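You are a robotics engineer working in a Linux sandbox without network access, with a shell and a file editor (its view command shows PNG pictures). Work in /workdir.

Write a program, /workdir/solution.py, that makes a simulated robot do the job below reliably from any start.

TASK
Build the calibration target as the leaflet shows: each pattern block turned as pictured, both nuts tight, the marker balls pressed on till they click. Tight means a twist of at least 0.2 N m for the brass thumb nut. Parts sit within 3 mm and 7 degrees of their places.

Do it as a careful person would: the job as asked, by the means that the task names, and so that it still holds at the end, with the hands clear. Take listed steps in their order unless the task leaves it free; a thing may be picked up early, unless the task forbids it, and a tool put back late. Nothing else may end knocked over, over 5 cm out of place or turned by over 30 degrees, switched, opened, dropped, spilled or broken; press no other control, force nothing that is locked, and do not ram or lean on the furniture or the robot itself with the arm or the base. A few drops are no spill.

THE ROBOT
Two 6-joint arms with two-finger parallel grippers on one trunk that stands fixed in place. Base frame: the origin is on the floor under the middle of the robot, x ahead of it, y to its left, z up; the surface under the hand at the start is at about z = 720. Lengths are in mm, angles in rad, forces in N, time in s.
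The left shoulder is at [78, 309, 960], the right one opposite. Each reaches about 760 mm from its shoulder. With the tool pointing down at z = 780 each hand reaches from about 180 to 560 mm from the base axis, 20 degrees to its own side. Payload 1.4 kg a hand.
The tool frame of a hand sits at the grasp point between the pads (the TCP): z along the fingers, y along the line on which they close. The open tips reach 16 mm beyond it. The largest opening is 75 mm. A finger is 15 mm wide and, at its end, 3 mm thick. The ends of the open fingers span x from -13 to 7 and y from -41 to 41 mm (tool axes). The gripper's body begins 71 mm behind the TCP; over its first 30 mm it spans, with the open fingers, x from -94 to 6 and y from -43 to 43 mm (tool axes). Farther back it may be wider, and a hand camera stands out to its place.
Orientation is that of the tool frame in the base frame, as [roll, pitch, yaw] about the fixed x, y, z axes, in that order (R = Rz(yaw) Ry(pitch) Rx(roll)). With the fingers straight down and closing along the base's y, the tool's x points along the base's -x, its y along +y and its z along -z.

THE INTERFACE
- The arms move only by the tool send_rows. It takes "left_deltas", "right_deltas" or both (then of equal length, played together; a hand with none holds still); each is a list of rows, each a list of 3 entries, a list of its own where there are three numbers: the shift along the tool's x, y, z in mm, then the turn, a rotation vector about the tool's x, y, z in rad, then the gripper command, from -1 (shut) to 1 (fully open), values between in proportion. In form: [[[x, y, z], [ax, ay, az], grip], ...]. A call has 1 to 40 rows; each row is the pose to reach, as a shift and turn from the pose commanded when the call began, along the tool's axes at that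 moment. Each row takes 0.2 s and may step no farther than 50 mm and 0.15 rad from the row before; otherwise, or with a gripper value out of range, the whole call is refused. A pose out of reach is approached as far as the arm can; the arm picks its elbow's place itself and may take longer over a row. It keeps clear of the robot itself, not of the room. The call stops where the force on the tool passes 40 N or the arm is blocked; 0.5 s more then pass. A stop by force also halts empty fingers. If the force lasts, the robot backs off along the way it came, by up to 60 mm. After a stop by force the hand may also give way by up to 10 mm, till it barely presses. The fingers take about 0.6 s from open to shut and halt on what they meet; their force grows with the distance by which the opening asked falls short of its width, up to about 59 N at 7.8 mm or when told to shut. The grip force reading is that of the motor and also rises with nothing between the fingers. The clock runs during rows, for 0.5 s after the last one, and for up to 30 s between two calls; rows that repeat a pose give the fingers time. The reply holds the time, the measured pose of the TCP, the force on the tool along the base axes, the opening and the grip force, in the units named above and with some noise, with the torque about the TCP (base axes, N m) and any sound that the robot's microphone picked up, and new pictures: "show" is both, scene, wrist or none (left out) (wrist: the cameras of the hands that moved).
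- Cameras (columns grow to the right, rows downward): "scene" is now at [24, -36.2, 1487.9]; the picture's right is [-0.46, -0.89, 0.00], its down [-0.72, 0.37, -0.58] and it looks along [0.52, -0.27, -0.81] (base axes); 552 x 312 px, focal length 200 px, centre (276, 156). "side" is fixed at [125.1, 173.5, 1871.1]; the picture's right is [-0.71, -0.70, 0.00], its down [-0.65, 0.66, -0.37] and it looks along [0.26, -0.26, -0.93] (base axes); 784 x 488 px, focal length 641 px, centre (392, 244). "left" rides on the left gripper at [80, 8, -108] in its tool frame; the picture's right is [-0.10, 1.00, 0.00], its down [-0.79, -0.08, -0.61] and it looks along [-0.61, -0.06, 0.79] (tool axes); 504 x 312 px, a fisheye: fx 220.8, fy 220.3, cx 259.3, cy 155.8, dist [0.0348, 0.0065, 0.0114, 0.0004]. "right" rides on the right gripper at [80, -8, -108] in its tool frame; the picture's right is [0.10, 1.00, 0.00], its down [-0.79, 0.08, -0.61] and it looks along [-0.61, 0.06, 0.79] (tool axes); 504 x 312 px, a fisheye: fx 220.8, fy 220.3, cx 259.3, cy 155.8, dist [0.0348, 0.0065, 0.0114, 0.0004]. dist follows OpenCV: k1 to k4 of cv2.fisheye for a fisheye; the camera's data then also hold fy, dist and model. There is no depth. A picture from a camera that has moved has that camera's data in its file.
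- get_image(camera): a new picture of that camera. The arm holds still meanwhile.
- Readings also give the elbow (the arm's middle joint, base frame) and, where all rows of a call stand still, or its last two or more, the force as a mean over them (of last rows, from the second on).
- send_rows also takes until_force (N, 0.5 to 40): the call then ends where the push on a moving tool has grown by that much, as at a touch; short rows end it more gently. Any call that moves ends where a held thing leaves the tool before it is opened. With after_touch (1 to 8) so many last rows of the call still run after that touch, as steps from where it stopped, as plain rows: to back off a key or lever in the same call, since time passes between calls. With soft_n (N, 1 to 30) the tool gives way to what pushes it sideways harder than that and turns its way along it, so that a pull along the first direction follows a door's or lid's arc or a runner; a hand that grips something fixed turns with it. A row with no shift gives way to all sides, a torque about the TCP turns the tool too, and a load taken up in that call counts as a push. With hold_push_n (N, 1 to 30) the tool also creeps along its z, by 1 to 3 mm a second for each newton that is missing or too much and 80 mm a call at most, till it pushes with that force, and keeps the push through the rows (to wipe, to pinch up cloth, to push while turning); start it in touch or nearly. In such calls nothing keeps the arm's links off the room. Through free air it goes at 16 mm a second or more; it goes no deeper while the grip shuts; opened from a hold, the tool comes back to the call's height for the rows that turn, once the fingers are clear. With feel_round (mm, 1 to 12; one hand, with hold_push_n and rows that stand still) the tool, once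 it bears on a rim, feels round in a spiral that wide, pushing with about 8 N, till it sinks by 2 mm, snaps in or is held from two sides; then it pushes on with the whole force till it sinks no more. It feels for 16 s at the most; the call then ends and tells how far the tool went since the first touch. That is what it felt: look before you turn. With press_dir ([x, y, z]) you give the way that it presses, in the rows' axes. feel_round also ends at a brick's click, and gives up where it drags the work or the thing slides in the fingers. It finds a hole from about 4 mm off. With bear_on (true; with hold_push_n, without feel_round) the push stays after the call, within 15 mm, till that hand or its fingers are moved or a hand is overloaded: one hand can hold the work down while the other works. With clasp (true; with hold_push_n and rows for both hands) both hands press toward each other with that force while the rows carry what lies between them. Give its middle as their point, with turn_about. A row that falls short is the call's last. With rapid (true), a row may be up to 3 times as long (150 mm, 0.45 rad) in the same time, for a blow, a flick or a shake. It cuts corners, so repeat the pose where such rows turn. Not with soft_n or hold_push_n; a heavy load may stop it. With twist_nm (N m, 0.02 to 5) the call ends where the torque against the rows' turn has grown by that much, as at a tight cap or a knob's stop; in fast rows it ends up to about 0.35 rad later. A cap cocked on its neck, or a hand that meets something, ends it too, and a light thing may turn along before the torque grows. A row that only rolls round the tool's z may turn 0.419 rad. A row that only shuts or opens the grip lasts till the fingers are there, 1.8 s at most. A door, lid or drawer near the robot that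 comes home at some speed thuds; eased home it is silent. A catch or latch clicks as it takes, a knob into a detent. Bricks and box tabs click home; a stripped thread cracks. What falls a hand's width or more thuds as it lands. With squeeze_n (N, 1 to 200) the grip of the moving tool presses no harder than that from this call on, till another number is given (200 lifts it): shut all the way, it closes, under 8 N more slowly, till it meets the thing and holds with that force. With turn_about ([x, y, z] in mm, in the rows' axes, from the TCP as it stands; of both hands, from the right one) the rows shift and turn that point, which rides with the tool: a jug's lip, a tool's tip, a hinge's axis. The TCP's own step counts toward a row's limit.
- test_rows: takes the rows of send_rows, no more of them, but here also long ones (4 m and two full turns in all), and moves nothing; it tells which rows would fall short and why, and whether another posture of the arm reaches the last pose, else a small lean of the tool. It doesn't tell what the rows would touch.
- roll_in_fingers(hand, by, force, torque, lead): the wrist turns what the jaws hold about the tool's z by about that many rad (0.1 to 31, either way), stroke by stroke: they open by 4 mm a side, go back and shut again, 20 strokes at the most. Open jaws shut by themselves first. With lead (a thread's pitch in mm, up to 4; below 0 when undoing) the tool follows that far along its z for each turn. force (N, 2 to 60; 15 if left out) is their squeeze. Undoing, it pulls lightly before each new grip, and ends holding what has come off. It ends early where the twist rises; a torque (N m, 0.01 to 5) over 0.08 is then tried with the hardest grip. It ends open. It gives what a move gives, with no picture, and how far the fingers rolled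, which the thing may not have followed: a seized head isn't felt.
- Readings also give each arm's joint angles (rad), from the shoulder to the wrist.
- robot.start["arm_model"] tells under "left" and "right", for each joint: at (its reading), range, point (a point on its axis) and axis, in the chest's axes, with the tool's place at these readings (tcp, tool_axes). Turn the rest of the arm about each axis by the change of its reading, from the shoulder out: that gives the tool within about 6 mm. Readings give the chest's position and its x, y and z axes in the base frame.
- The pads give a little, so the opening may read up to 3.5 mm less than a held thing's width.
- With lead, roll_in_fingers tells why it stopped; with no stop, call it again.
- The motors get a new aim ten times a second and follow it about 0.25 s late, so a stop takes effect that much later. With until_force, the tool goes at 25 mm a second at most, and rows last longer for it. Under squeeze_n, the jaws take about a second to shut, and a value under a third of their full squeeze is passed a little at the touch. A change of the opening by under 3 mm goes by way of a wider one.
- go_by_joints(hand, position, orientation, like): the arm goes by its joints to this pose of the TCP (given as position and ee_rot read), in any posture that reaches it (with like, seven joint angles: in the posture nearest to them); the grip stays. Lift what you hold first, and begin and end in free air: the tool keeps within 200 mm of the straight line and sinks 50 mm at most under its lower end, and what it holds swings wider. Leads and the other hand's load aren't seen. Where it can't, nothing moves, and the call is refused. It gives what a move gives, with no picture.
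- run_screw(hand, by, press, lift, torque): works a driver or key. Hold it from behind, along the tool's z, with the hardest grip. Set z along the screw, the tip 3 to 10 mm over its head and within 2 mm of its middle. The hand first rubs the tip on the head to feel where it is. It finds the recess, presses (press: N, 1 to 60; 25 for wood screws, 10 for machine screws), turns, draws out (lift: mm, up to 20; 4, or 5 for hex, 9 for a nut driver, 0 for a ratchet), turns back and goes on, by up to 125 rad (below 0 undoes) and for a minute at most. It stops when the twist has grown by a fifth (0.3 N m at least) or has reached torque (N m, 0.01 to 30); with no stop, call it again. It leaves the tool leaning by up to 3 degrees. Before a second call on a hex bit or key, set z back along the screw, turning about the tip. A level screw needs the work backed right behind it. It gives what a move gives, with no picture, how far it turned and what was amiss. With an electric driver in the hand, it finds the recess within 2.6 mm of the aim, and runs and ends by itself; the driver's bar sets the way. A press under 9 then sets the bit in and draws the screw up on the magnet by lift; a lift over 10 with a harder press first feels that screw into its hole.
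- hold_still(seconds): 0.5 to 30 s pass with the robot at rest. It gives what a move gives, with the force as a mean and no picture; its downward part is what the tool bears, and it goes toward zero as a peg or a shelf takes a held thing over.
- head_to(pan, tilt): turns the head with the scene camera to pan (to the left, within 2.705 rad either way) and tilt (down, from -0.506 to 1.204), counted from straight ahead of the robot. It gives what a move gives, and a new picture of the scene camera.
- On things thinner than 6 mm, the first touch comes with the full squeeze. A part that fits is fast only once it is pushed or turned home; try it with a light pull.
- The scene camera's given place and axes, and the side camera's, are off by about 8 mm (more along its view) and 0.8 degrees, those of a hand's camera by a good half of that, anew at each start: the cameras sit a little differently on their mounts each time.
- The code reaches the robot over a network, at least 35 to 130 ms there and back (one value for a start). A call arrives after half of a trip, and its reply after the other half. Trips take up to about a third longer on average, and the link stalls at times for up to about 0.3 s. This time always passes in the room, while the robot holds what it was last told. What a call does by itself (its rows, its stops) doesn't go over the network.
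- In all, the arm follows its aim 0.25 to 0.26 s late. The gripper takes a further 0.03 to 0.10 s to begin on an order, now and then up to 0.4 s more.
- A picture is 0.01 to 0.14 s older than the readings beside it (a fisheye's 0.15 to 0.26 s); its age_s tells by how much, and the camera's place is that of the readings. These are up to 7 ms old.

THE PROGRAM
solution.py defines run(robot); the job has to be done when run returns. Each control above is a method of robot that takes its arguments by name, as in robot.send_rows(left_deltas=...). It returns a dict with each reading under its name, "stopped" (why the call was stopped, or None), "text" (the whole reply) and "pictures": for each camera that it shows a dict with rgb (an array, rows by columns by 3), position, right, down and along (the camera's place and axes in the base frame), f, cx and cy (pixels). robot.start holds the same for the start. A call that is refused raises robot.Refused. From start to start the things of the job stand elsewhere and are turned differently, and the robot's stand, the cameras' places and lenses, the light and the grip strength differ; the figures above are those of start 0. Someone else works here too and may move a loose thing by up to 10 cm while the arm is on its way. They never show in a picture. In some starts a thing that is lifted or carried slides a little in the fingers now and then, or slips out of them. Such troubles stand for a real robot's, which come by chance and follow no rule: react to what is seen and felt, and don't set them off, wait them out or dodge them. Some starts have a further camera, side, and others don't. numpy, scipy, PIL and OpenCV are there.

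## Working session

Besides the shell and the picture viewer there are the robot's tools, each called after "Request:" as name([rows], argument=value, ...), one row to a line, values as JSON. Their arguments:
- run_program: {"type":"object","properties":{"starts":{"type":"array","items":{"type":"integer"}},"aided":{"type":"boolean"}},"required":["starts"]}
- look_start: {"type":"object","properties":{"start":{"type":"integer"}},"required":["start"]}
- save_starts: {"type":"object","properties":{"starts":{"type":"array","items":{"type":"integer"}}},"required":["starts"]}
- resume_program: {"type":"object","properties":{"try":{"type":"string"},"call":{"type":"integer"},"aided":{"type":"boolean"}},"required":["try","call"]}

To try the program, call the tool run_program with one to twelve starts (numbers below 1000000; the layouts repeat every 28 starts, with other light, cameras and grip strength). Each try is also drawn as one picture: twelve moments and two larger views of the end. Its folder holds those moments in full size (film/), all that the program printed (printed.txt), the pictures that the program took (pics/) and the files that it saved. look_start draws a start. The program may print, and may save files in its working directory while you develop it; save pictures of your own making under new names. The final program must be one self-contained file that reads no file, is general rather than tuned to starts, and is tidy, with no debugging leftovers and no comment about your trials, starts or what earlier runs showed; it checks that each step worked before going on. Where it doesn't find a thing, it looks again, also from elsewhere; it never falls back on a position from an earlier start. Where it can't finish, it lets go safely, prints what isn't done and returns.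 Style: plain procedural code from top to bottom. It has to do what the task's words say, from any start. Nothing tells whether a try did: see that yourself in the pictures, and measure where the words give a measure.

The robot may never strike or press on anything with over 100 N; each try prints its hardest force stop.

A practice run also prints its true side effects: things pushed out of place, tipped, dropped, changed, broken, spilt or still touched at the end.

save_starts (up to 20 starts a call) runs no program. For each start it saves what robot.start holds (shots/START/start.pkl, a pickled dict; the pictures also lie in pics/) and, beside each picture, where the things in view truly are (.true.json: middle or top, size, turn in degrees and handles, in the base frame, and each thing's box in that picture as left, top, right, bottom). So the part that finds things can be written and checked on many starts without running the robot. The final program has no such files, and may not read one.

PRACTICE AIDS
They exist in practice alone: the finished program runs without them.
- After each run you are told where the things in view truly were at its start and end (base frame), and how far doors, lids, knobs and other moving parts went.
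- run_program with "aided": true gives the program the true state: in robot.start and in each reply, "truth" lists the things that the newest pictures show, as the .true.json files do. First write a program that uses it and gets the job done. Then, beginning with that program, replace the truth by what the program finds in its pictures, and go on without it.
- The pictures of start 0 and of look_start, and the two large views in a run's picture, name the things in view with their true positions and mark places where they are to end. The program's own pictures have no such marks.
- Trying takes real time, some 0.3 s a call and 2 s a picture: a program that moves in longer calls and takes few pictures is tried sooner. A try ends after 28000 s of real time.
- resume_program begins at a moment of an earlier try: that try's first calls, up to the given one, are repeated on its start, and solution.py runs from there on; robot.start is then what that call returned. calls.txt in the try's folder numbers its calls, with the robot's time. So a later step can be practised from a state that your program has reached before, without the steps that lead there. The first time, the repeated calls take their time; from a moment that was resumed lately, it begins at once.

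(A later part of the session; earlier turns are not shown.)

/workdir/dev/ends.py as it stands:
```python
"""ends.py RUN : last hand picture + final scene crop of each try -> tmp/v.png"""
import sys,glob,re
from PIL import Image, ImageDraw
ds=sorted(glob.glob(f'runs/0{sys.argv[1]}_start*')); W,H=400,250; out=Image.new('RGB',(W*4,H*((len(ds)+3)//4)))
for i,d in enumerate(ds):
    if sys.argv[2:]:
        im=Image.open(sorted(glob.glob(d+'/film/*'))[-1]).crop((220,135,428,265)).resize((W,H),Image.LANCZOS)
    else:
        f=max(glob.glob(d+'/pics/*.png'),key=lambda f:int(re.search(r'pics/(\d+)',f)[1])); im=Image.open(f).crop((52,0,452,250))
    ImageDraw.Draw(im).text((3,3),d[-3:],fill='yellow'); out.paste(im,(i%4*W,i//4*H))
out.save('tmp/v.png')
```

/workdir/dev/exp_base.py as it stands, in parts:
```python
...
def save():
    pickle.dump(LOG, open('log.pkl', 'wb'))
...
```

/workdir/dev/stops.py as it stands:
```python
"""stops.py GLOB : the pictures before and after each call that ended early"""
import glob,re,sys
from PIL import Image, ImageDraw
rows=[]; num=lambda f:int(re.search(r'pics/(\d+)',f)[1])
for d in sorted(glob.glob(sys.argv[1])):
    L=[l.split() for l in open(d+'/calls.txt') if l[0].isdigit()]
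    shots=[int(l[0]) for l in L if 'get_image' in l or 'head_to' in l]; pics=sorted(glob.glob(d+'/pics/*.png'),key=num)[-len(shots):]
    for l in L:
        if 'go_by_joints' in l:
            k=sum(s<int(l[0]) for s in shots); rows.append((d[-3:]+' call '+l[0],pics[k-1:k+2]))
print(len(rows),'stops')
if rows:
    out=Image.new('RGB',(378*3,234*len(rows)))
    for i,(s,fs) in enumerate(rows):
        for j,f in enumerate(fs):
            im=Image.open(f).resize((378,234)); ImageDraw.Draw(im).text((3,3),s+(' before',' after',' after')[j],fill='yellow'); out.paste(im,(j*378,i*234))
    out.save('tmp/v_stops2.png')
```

View /workdir/tmp/v_stops2.png

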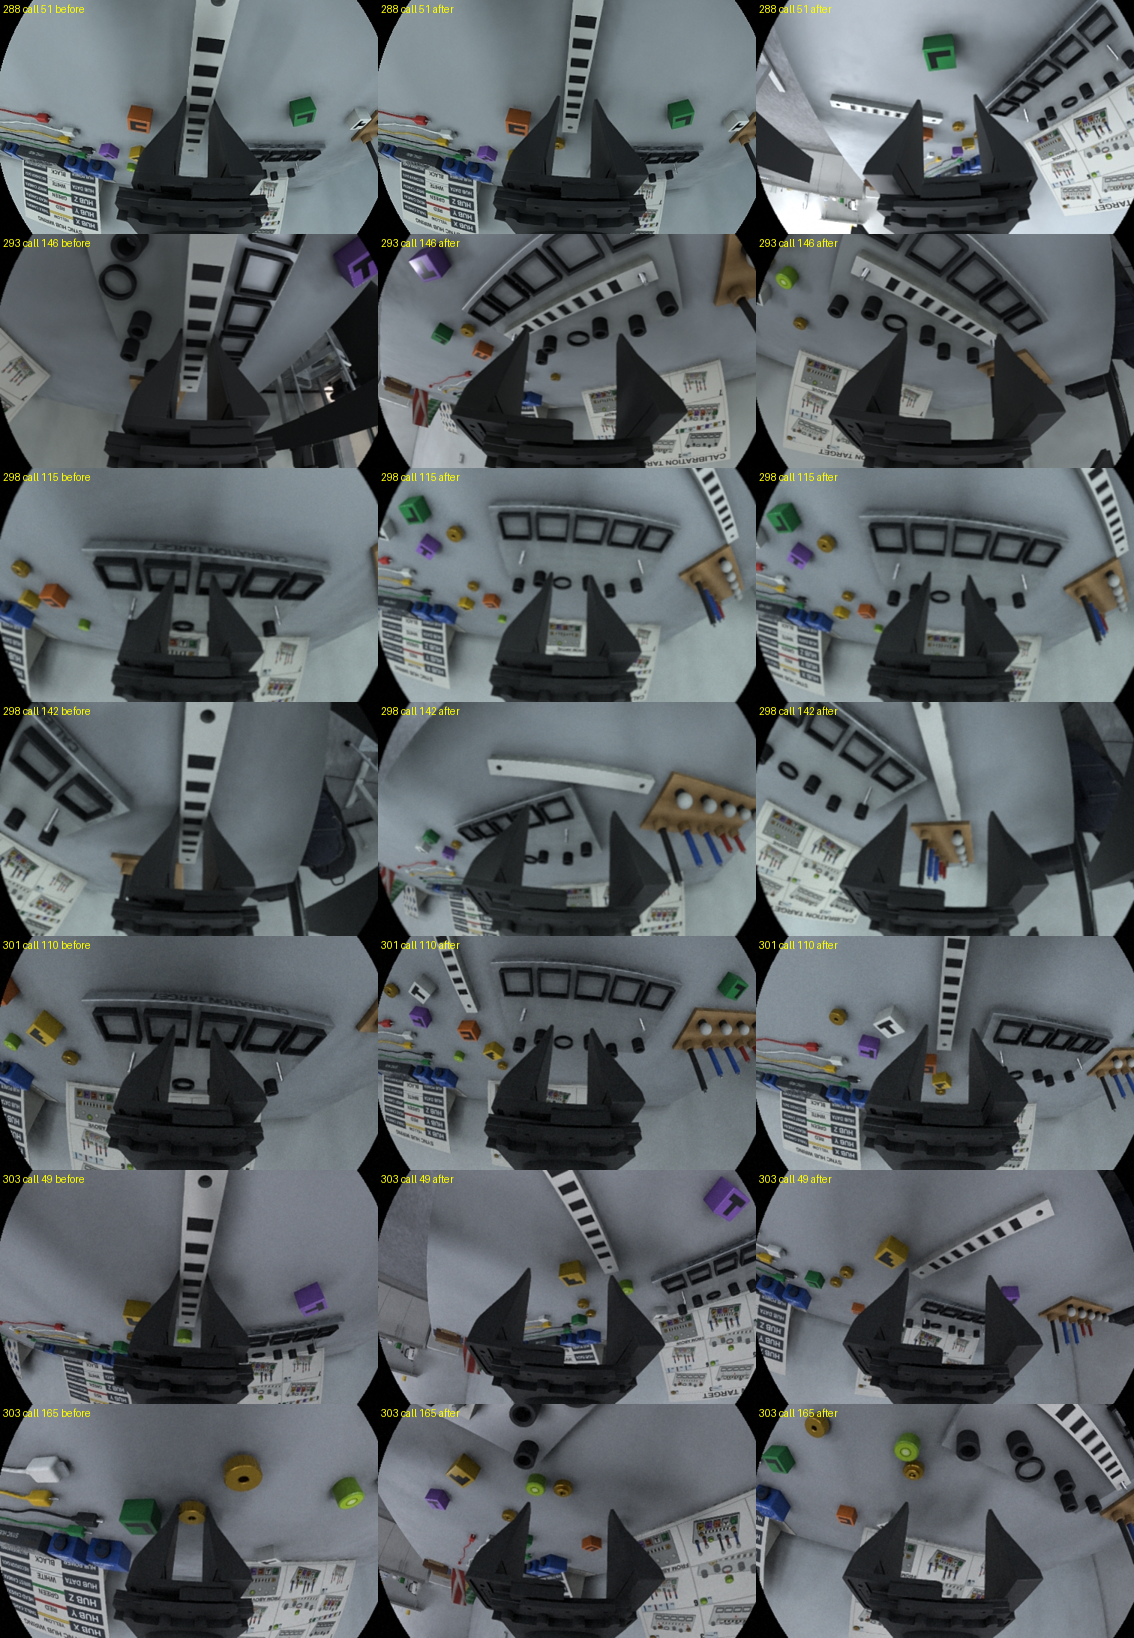

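```bash
cd /workdir && cmp solution.py runs/044_start303/solution.py && cmp solution.py tmp/clean_043.py && echo "solution.py unchanged"
```

```text
solution.py unchanged
```

Request:
run_program(starts=[304,305,306,307])

```text
start 304: the program ran to its end; ended at 1619 s after 784 calls; force stops 0; side effects: none; picture: runs/045_start304/film.png
truly, at the start (base frame, mm): green pattern block middle [549.0, -279.0, 732.0], turned -151.0 degrees; white pattern block middle [421.0, -117.0, 732.0], turned 115.0 degrees; orange pattern block middle [341.0, -249.0, 732.0], turned 24.0 degrees; purple pattern block middle [620.0, -233.0, 732.0], turned 139.0 degrees; yellow pattern block middle [530.0, -208.0, 732.0], turned -82.0 degrees; striped scale bar middle [381.0, 38.0, 727.0], turned 87.0 degrees; round bubble level middle [464.0, -57.0, 729.0], turned 44.0 degrees; blue marker post middle [459.0, 388.0, 773.0], turned 4.0 degrees; red marker post middle [452.0, 494.0, 761.0], turned 4.0 degrees; black marker post middle [466.0, 282.0, 786.0], turned 4.0 degrees; red marker post middle [455.0, 441.0, 761.0], turned 4.0 degrees; blue marker post middle [462.0, 335.0, 773.0], turned 4.0 degrees; brass thumb nut middle [613.0, -322.0, 728.0], turned -118.0 degrees; brass thumb nut middle [315.0, -145.0, 728.0], turned -70.0 degrees; marker ball middle [388.0, 490.0, 744.0], turned 4.0 degrees; marker ball middle [391.0, 437.0, 744.0], turned 4.0 degrees
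truly, at the end (base frame, mm): green pattern block middle [391.0, 124.0, 746.0], turned -90.0 degrees; white pattern block middle [392.0, 78.0, 746.0], turned -90.0 degrees; orange pattern block middle [392.0, 33.0, 746.0], turned -90.0 degrees; purple pattern block middle [392.0, -14.0, 746.0], turned -90.0 degrees; yellow pattern block middle [392.0, -60.0, 746.0], turned -90.0 degrees; striped scale bar middle [442.0, 32.0, 741.0], turned 91.0 degrees; round bubble level middle [512.0, 4.0, 743.0], turned 43.0 degrees; blue marker post middle [494.0, 136.0, 777.0], turned -30.0 degrees; red marker post middle [516.0, 92.0, 765.0], turned -44.0 degrees; black marker post middle [496.0, 48.0, 790.0], turned -15.0 degrees; red marker post middle [492.0, -34.0, 765.0], turned -60.0 degrees; blue marker post middle [517.0, -74.0, 777.0], turned -45.0 degrees; brass thumb nut middle [442.0, -56.0, 755.0], turned -119.0 degrees; brass thumb nut middle [442.0, 120.0, 755.0], turned -69.0 degrees; marker ball middle [492.0, -34.0, 804.0], turned -59.0 degrees; marker ball middle [517.0, -74.0, 829.0], turned -60.0 degrees

start 305: the program ran to its end; ended at 1776 s after 881 calls; force stops 0; side effects: none; picture: runs/045_start305/film.png
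truly, at the start (base frame, mm): green pattern block middle [537.0, -183.0, 732.0], turned -63.0 degrees; white pattern block middle [463.0, -330.0, 732.0], turned 161.0 degrees; orange pattern block middle [550.0, -298.0, 732.0], turned -31.0 degrees; purple pattern block middle [383.0, -90.0, 732.0], turned 153.0 degrees; yellow pattern block middle [678.0, -137.0, 732.0], turned -64.0 degrees; striped scale bar middle [396.0, 70.0, 727.0], turned 74.0 degrees; round bubble level middle [680.0, -240.0, 729.0], turned 94.0 degrees; blue marker post middle [447.0, 348.0, 773.0], turned 7.0 degrees; red marker post middle [433.0, 454.0, 761.0], turned 7.0 degrees; black marker post middle [461.0, 243.0, 786.0], turned 7.0 degrees; red marker post middle [440.0, 401.0, 761.0], turned 7.0 degrees; blue marker post middle [454.0, 296.0, 773.0], turned 7.0 degrees; brass thumb nut middle [467.0, -109.0, 728.0], turned -108.0 degrees; brass thumb nut middle [446.0, -249.0, 728.0], turned 112.0 degrees; marker ball middle [370.0, 445.0, 744.0], turned 7.0 degrees; marker ball middle [377.0, 393.0, 744.0], turned 7.0 degrees
truly, at the end (base frame, mm): green pattern block middle [388.0, 116.0, 746.0], turned -89.0 degrees; white pattern block middle [389.0, 69.0, 746.0], turned -89.0 degrees; orange pattern block middle [390.0, 24.0, 746.0], turned -88.0 degrees; purple pattern block middle [390.0, -22.0, 746.0], turned -89.0 degrees; yellow pattern block middle [392.0, -68.0, 746.0], turned -89.0 degrees; striped scale bar middle [440.0, 25.0, 741.0], turned 91.0 degrees; round bubble level middle [510.0, -1.0, 743.0], turned 156.0 degrees; blue marker post middle [516.0, -80.0, 777.0], turned -44.0 degrees; red marker post middle [513.0, 86.0, 765.0], turned -44.0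 degrees; black marker post middle [493.0, 42.0, 790.0], turned -14.0 degrees; red marker post middle [491.0, -40.0, 765.0], turned -43.0 degrees; blue marker post middle [489.0, 130.0, 777.0], turned -13.0 degrees; brass thumb nut middle [438.0, 113.0, 755.0], turned -75.0 degrees; brass thumb nut middle [441.0, -63.0, 755.0], turned 110.0 degrees; marker ball middle [489.0, 130.0, 829.0], turned -44.0 degrees; marker ball middle [516.0, -80.0, 829.0], turned -44.0 degrees
setback: the level doesn't go in

start 306: the program ran to its end; ended at 1794 s after 885 calls; force stops 0; side effects: none; picture: runs/045_start306/film.png
truly, at the start (base frame, mm): green pattern block middle [370.0, -19.0, 732.0], turned 54.0 degrees; white pattern block middle [498.0, -362.0, 732.0], turned -96.0 degrees; orange pattern block middle [376.0, -393.0, 732.0], turned -178.0 degrees; purple pattern block middle [561.0, -249.0, 732.0], turned 72.0 degrees; yellow pattern block middle [395.0, -90.0, 732.0], turned 154.0 degrees; striped scale bar middle [278.0, 61.0, 727.0], turned 79.0 degrees; round bubble level middle [414.0, -166.0, 729.0], turned -159.0 degrees; blue marker post middle [506.0, 239.0, 773.0], turned -3.0 degrees; red marker post middle [511.0, 345.0, 761.0], turned -3.0 degrees; black marker post middle [501.0, 134.0, 786.0], turned -3.0 degrees; red marker post middle [509.0, 292.0, 761.0], turned -3.0 degrees; blue marker post middle [504.0, 187.0, 773.0], turned -3.0 degrees; brass thumb nut middle [337.0, -166.0, 728.0], turned 143.0 degrees; brass thumb nut middle [457.0, -225.0, 728.0], turned 56.0 degrees; marker ball middle [447.0, 349.0, 744.0], turned -3.0 degrees; marker ball middle [445.0, 296.0, 744.0], turned -3.0 degrees
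truly, at the end (base frame, mm): green pattern block middle [378.0, 49.0, 746.0], turned -92.0 degrees; white pattern block middle [376.0, 3.0, 746.0], turned -93.0 degrees; orange pattern block middle [373.0, -44.0, 746.0], turned -93.0 degrees; purple pattern block middle [371.0, -89.0, 746.0], turned -93.0 degrees; yellow pattern block middle [369.0, -135.0, 746.0], turned -93.0 degrees; striped scale bar middle [424.0, -45.0, 741.0], turned 87.0 degrees; round bubble level middle [492.0, -77.0, 743.0], turned -146.0 degrees; blue marker post middle [481.0, 56.0, 777.0], turned -32.0 degrees; red marker post middle [471.0, -114.0, 765.0], turned -62.0 degrees; black marker post middle [478.0, -33.0, 790.0], turned -22.0 degrees; red marker post middle [501.0, 11.0, 765.0], turned -33.0 degrees; blue marker post middle [492.0, -155.0, 777.0], turned -35.0 degrees; brass thumb nut middle [419.0, -134.0, 755.0], turned 95.0 degrees; brass thumb nut middle [428.0, 42.0, 755.0], turned 52.0 degrees; marker ball middle [481.0, 56.0, 829.0], turned -48.0 degrees; marker ball middle [478.0, -33.0, 854.0], turned -33.0 degrees
setback: the hand was stopped

start 307: the program ran to its end; ended at 1814 s after 892 calls; force stops 0; side effects: none; picture: runs/045_start307/film.png
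truly, at the start (base frame, mm): green pattern block middle [451.0, -62.0, 732.0], turned 160.0 degrees; white pattern block middle [602.0, -353.0, 732.0], turned -55.0 degrees; orange pattern block middle [399.0, -131.0, 732.0], turned 11.0 degrees; purple pattern block middle [495.0, -340.0, 732.0], turned 128.0 degrees; yellow pattern block middle [490.0, -407.0, 732.0], turned -98.0 degrees; striped scale bar middle [294.0, -35.0, 727.0], turned 100.0 degrees; round bubble level middle [427.0, -248.0, 729.0], turned -33.0 degrees; blue marker post middle [545.0, 194.0, 773.0], turned -31.0 degrees; red marker post middle [600.0, 285.0, 761.0], turned -31.0 degrees; black marker post middle [491.0, 103.0, 786.0], turned -31.0 degrees; red marker post middle [573.0, 239.0, 761.0], turned -31.0 degrees; blue marker post middle [518.0, 148.0, 773.0], turned -31.0 degrees; brass thumb nut middle [484.0, -281.0, 728.0], turned 163.0 degrees; brass thumb nut middle [368.0, -230.0, 728.0], turned 144.0 degrees; marker ball middle [545.0, 318.0, 744.0], turned -31.0 degrees; marker ball middle [518.0, 272.0, 744.0], turned -31.0 degrees
truly, at the end (base frame, mm): green pattern block middle [379.0, -48.0, 746.0], turned -90.0 degrees; white pattern block middle [379.0, -94.0, 746.0], turned -90.0 degrees; orange pattern block middle [379.0, -140.0, 746.0], turned -90.0 degrees; purple pattern block middle [379.0, -186.0, 746.0], turned -90.0 degrees; yellow pattern block middle [379.0, -232.0, 746.0], turned -90.0 degrees; striped scale bar middle [429.0, -139.0, 741.0], turned 90.0 degrees; round bubble level middle [499.0, -168.0, 743.0], turned -32.0 degrees; blue marker post middle [481.0, -36.0, 777.0], turned -45.0 degrees; red marker post middle [479.0, -206.0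, 765.0], turned -90.0 degrees; black marker post middle [483.0, -124.0, 790.0], turned -45.0 degrees; red marker post middle [503.0, -81.0, 765.0], turned -74.0 degrees; blue marker post middle [502.0, -246.0, 777.0], turned -60.0 degrees; brass thumb nut middle [428.0, -228.0, 755.0], turned 149.0 degrees; brass thumb nut middle [429.0, -52.0, 755.0], turned 133.0 degrees; marker ball middle [483.0, -124.0, 854.0], turned -76.0 degrees; marker ball middle [481.0, -36.0, 829.0], turned -76.0 degrees
```

```bash
cd /workdir && cmp solution.py runs/045_start307/solution.py && echo "solution.py is the one that ran"; python3 dev/ends.py 45 s; python3 dev/stops.py 'runs/045_start*'; python3 - <<'E'
from PIL import Image
a,b=Image.open('tmp/v.png'),Image.open('tmp/v_stops2.png'); o=Image.new('RGB',(a.width,a.height+b.height)); o.paste(a,(0,0)); o.paste(b,(0,a.height)); o.save('tmp/v45.png')
E
cat runs/04[345]_start*/printed.txt | sed -E 's/the [a-z]+ [a-z]+ has moved/a part has moved/' | sort | uniq -c
```

```text
solution.py is the one that ran
2 stops
     13 setback: a part has moved
      1 setback: no way to turn the bar over
      2 setback: the ball doesn't go in
      4 setback: the block doesn't sit right
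      1 setback: the hand was stopped
      1 setback: the level doesn't go in
      3 setback: the right arm was stopped
      1 setback: the right hand was stopped
```

View /workdir/tmp/v45.png

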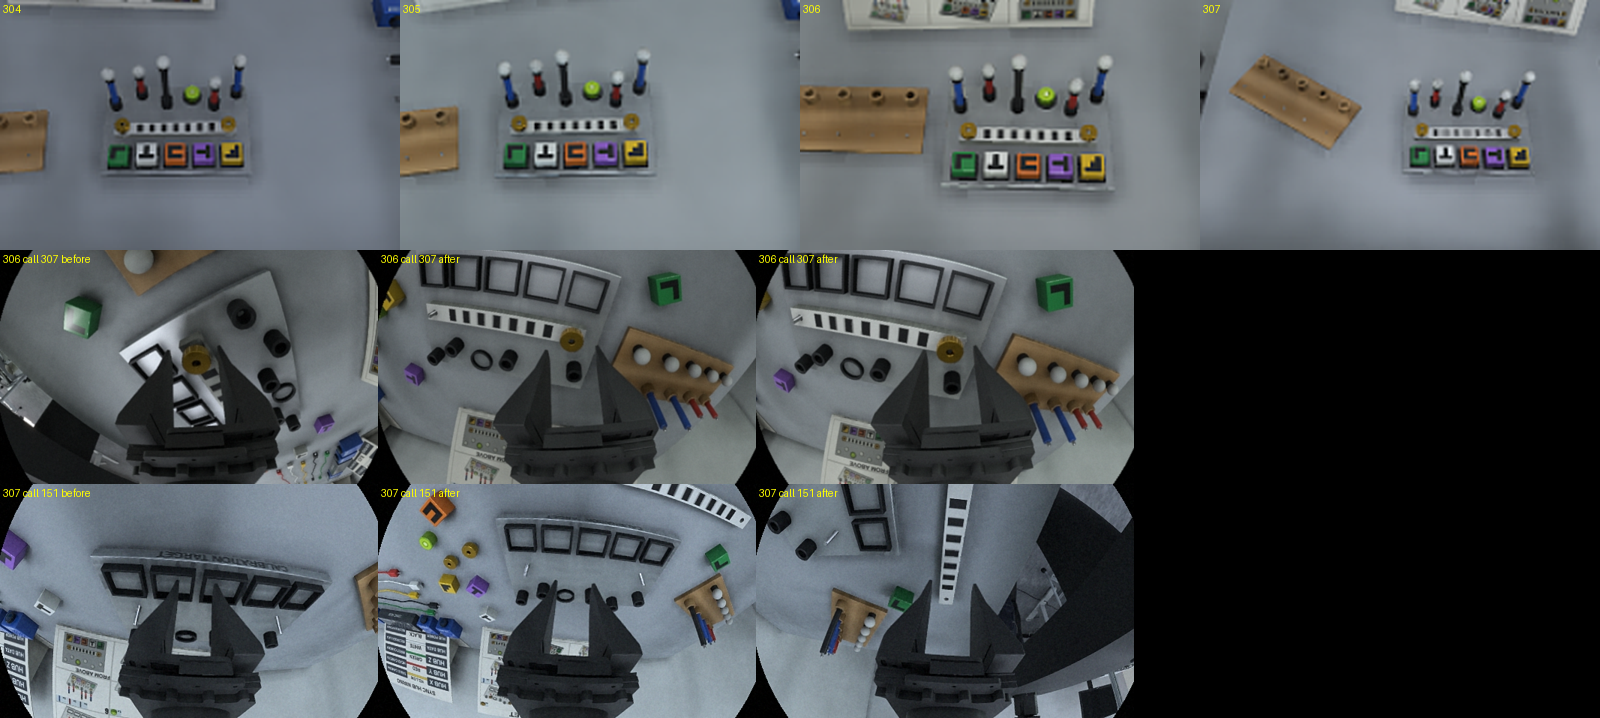

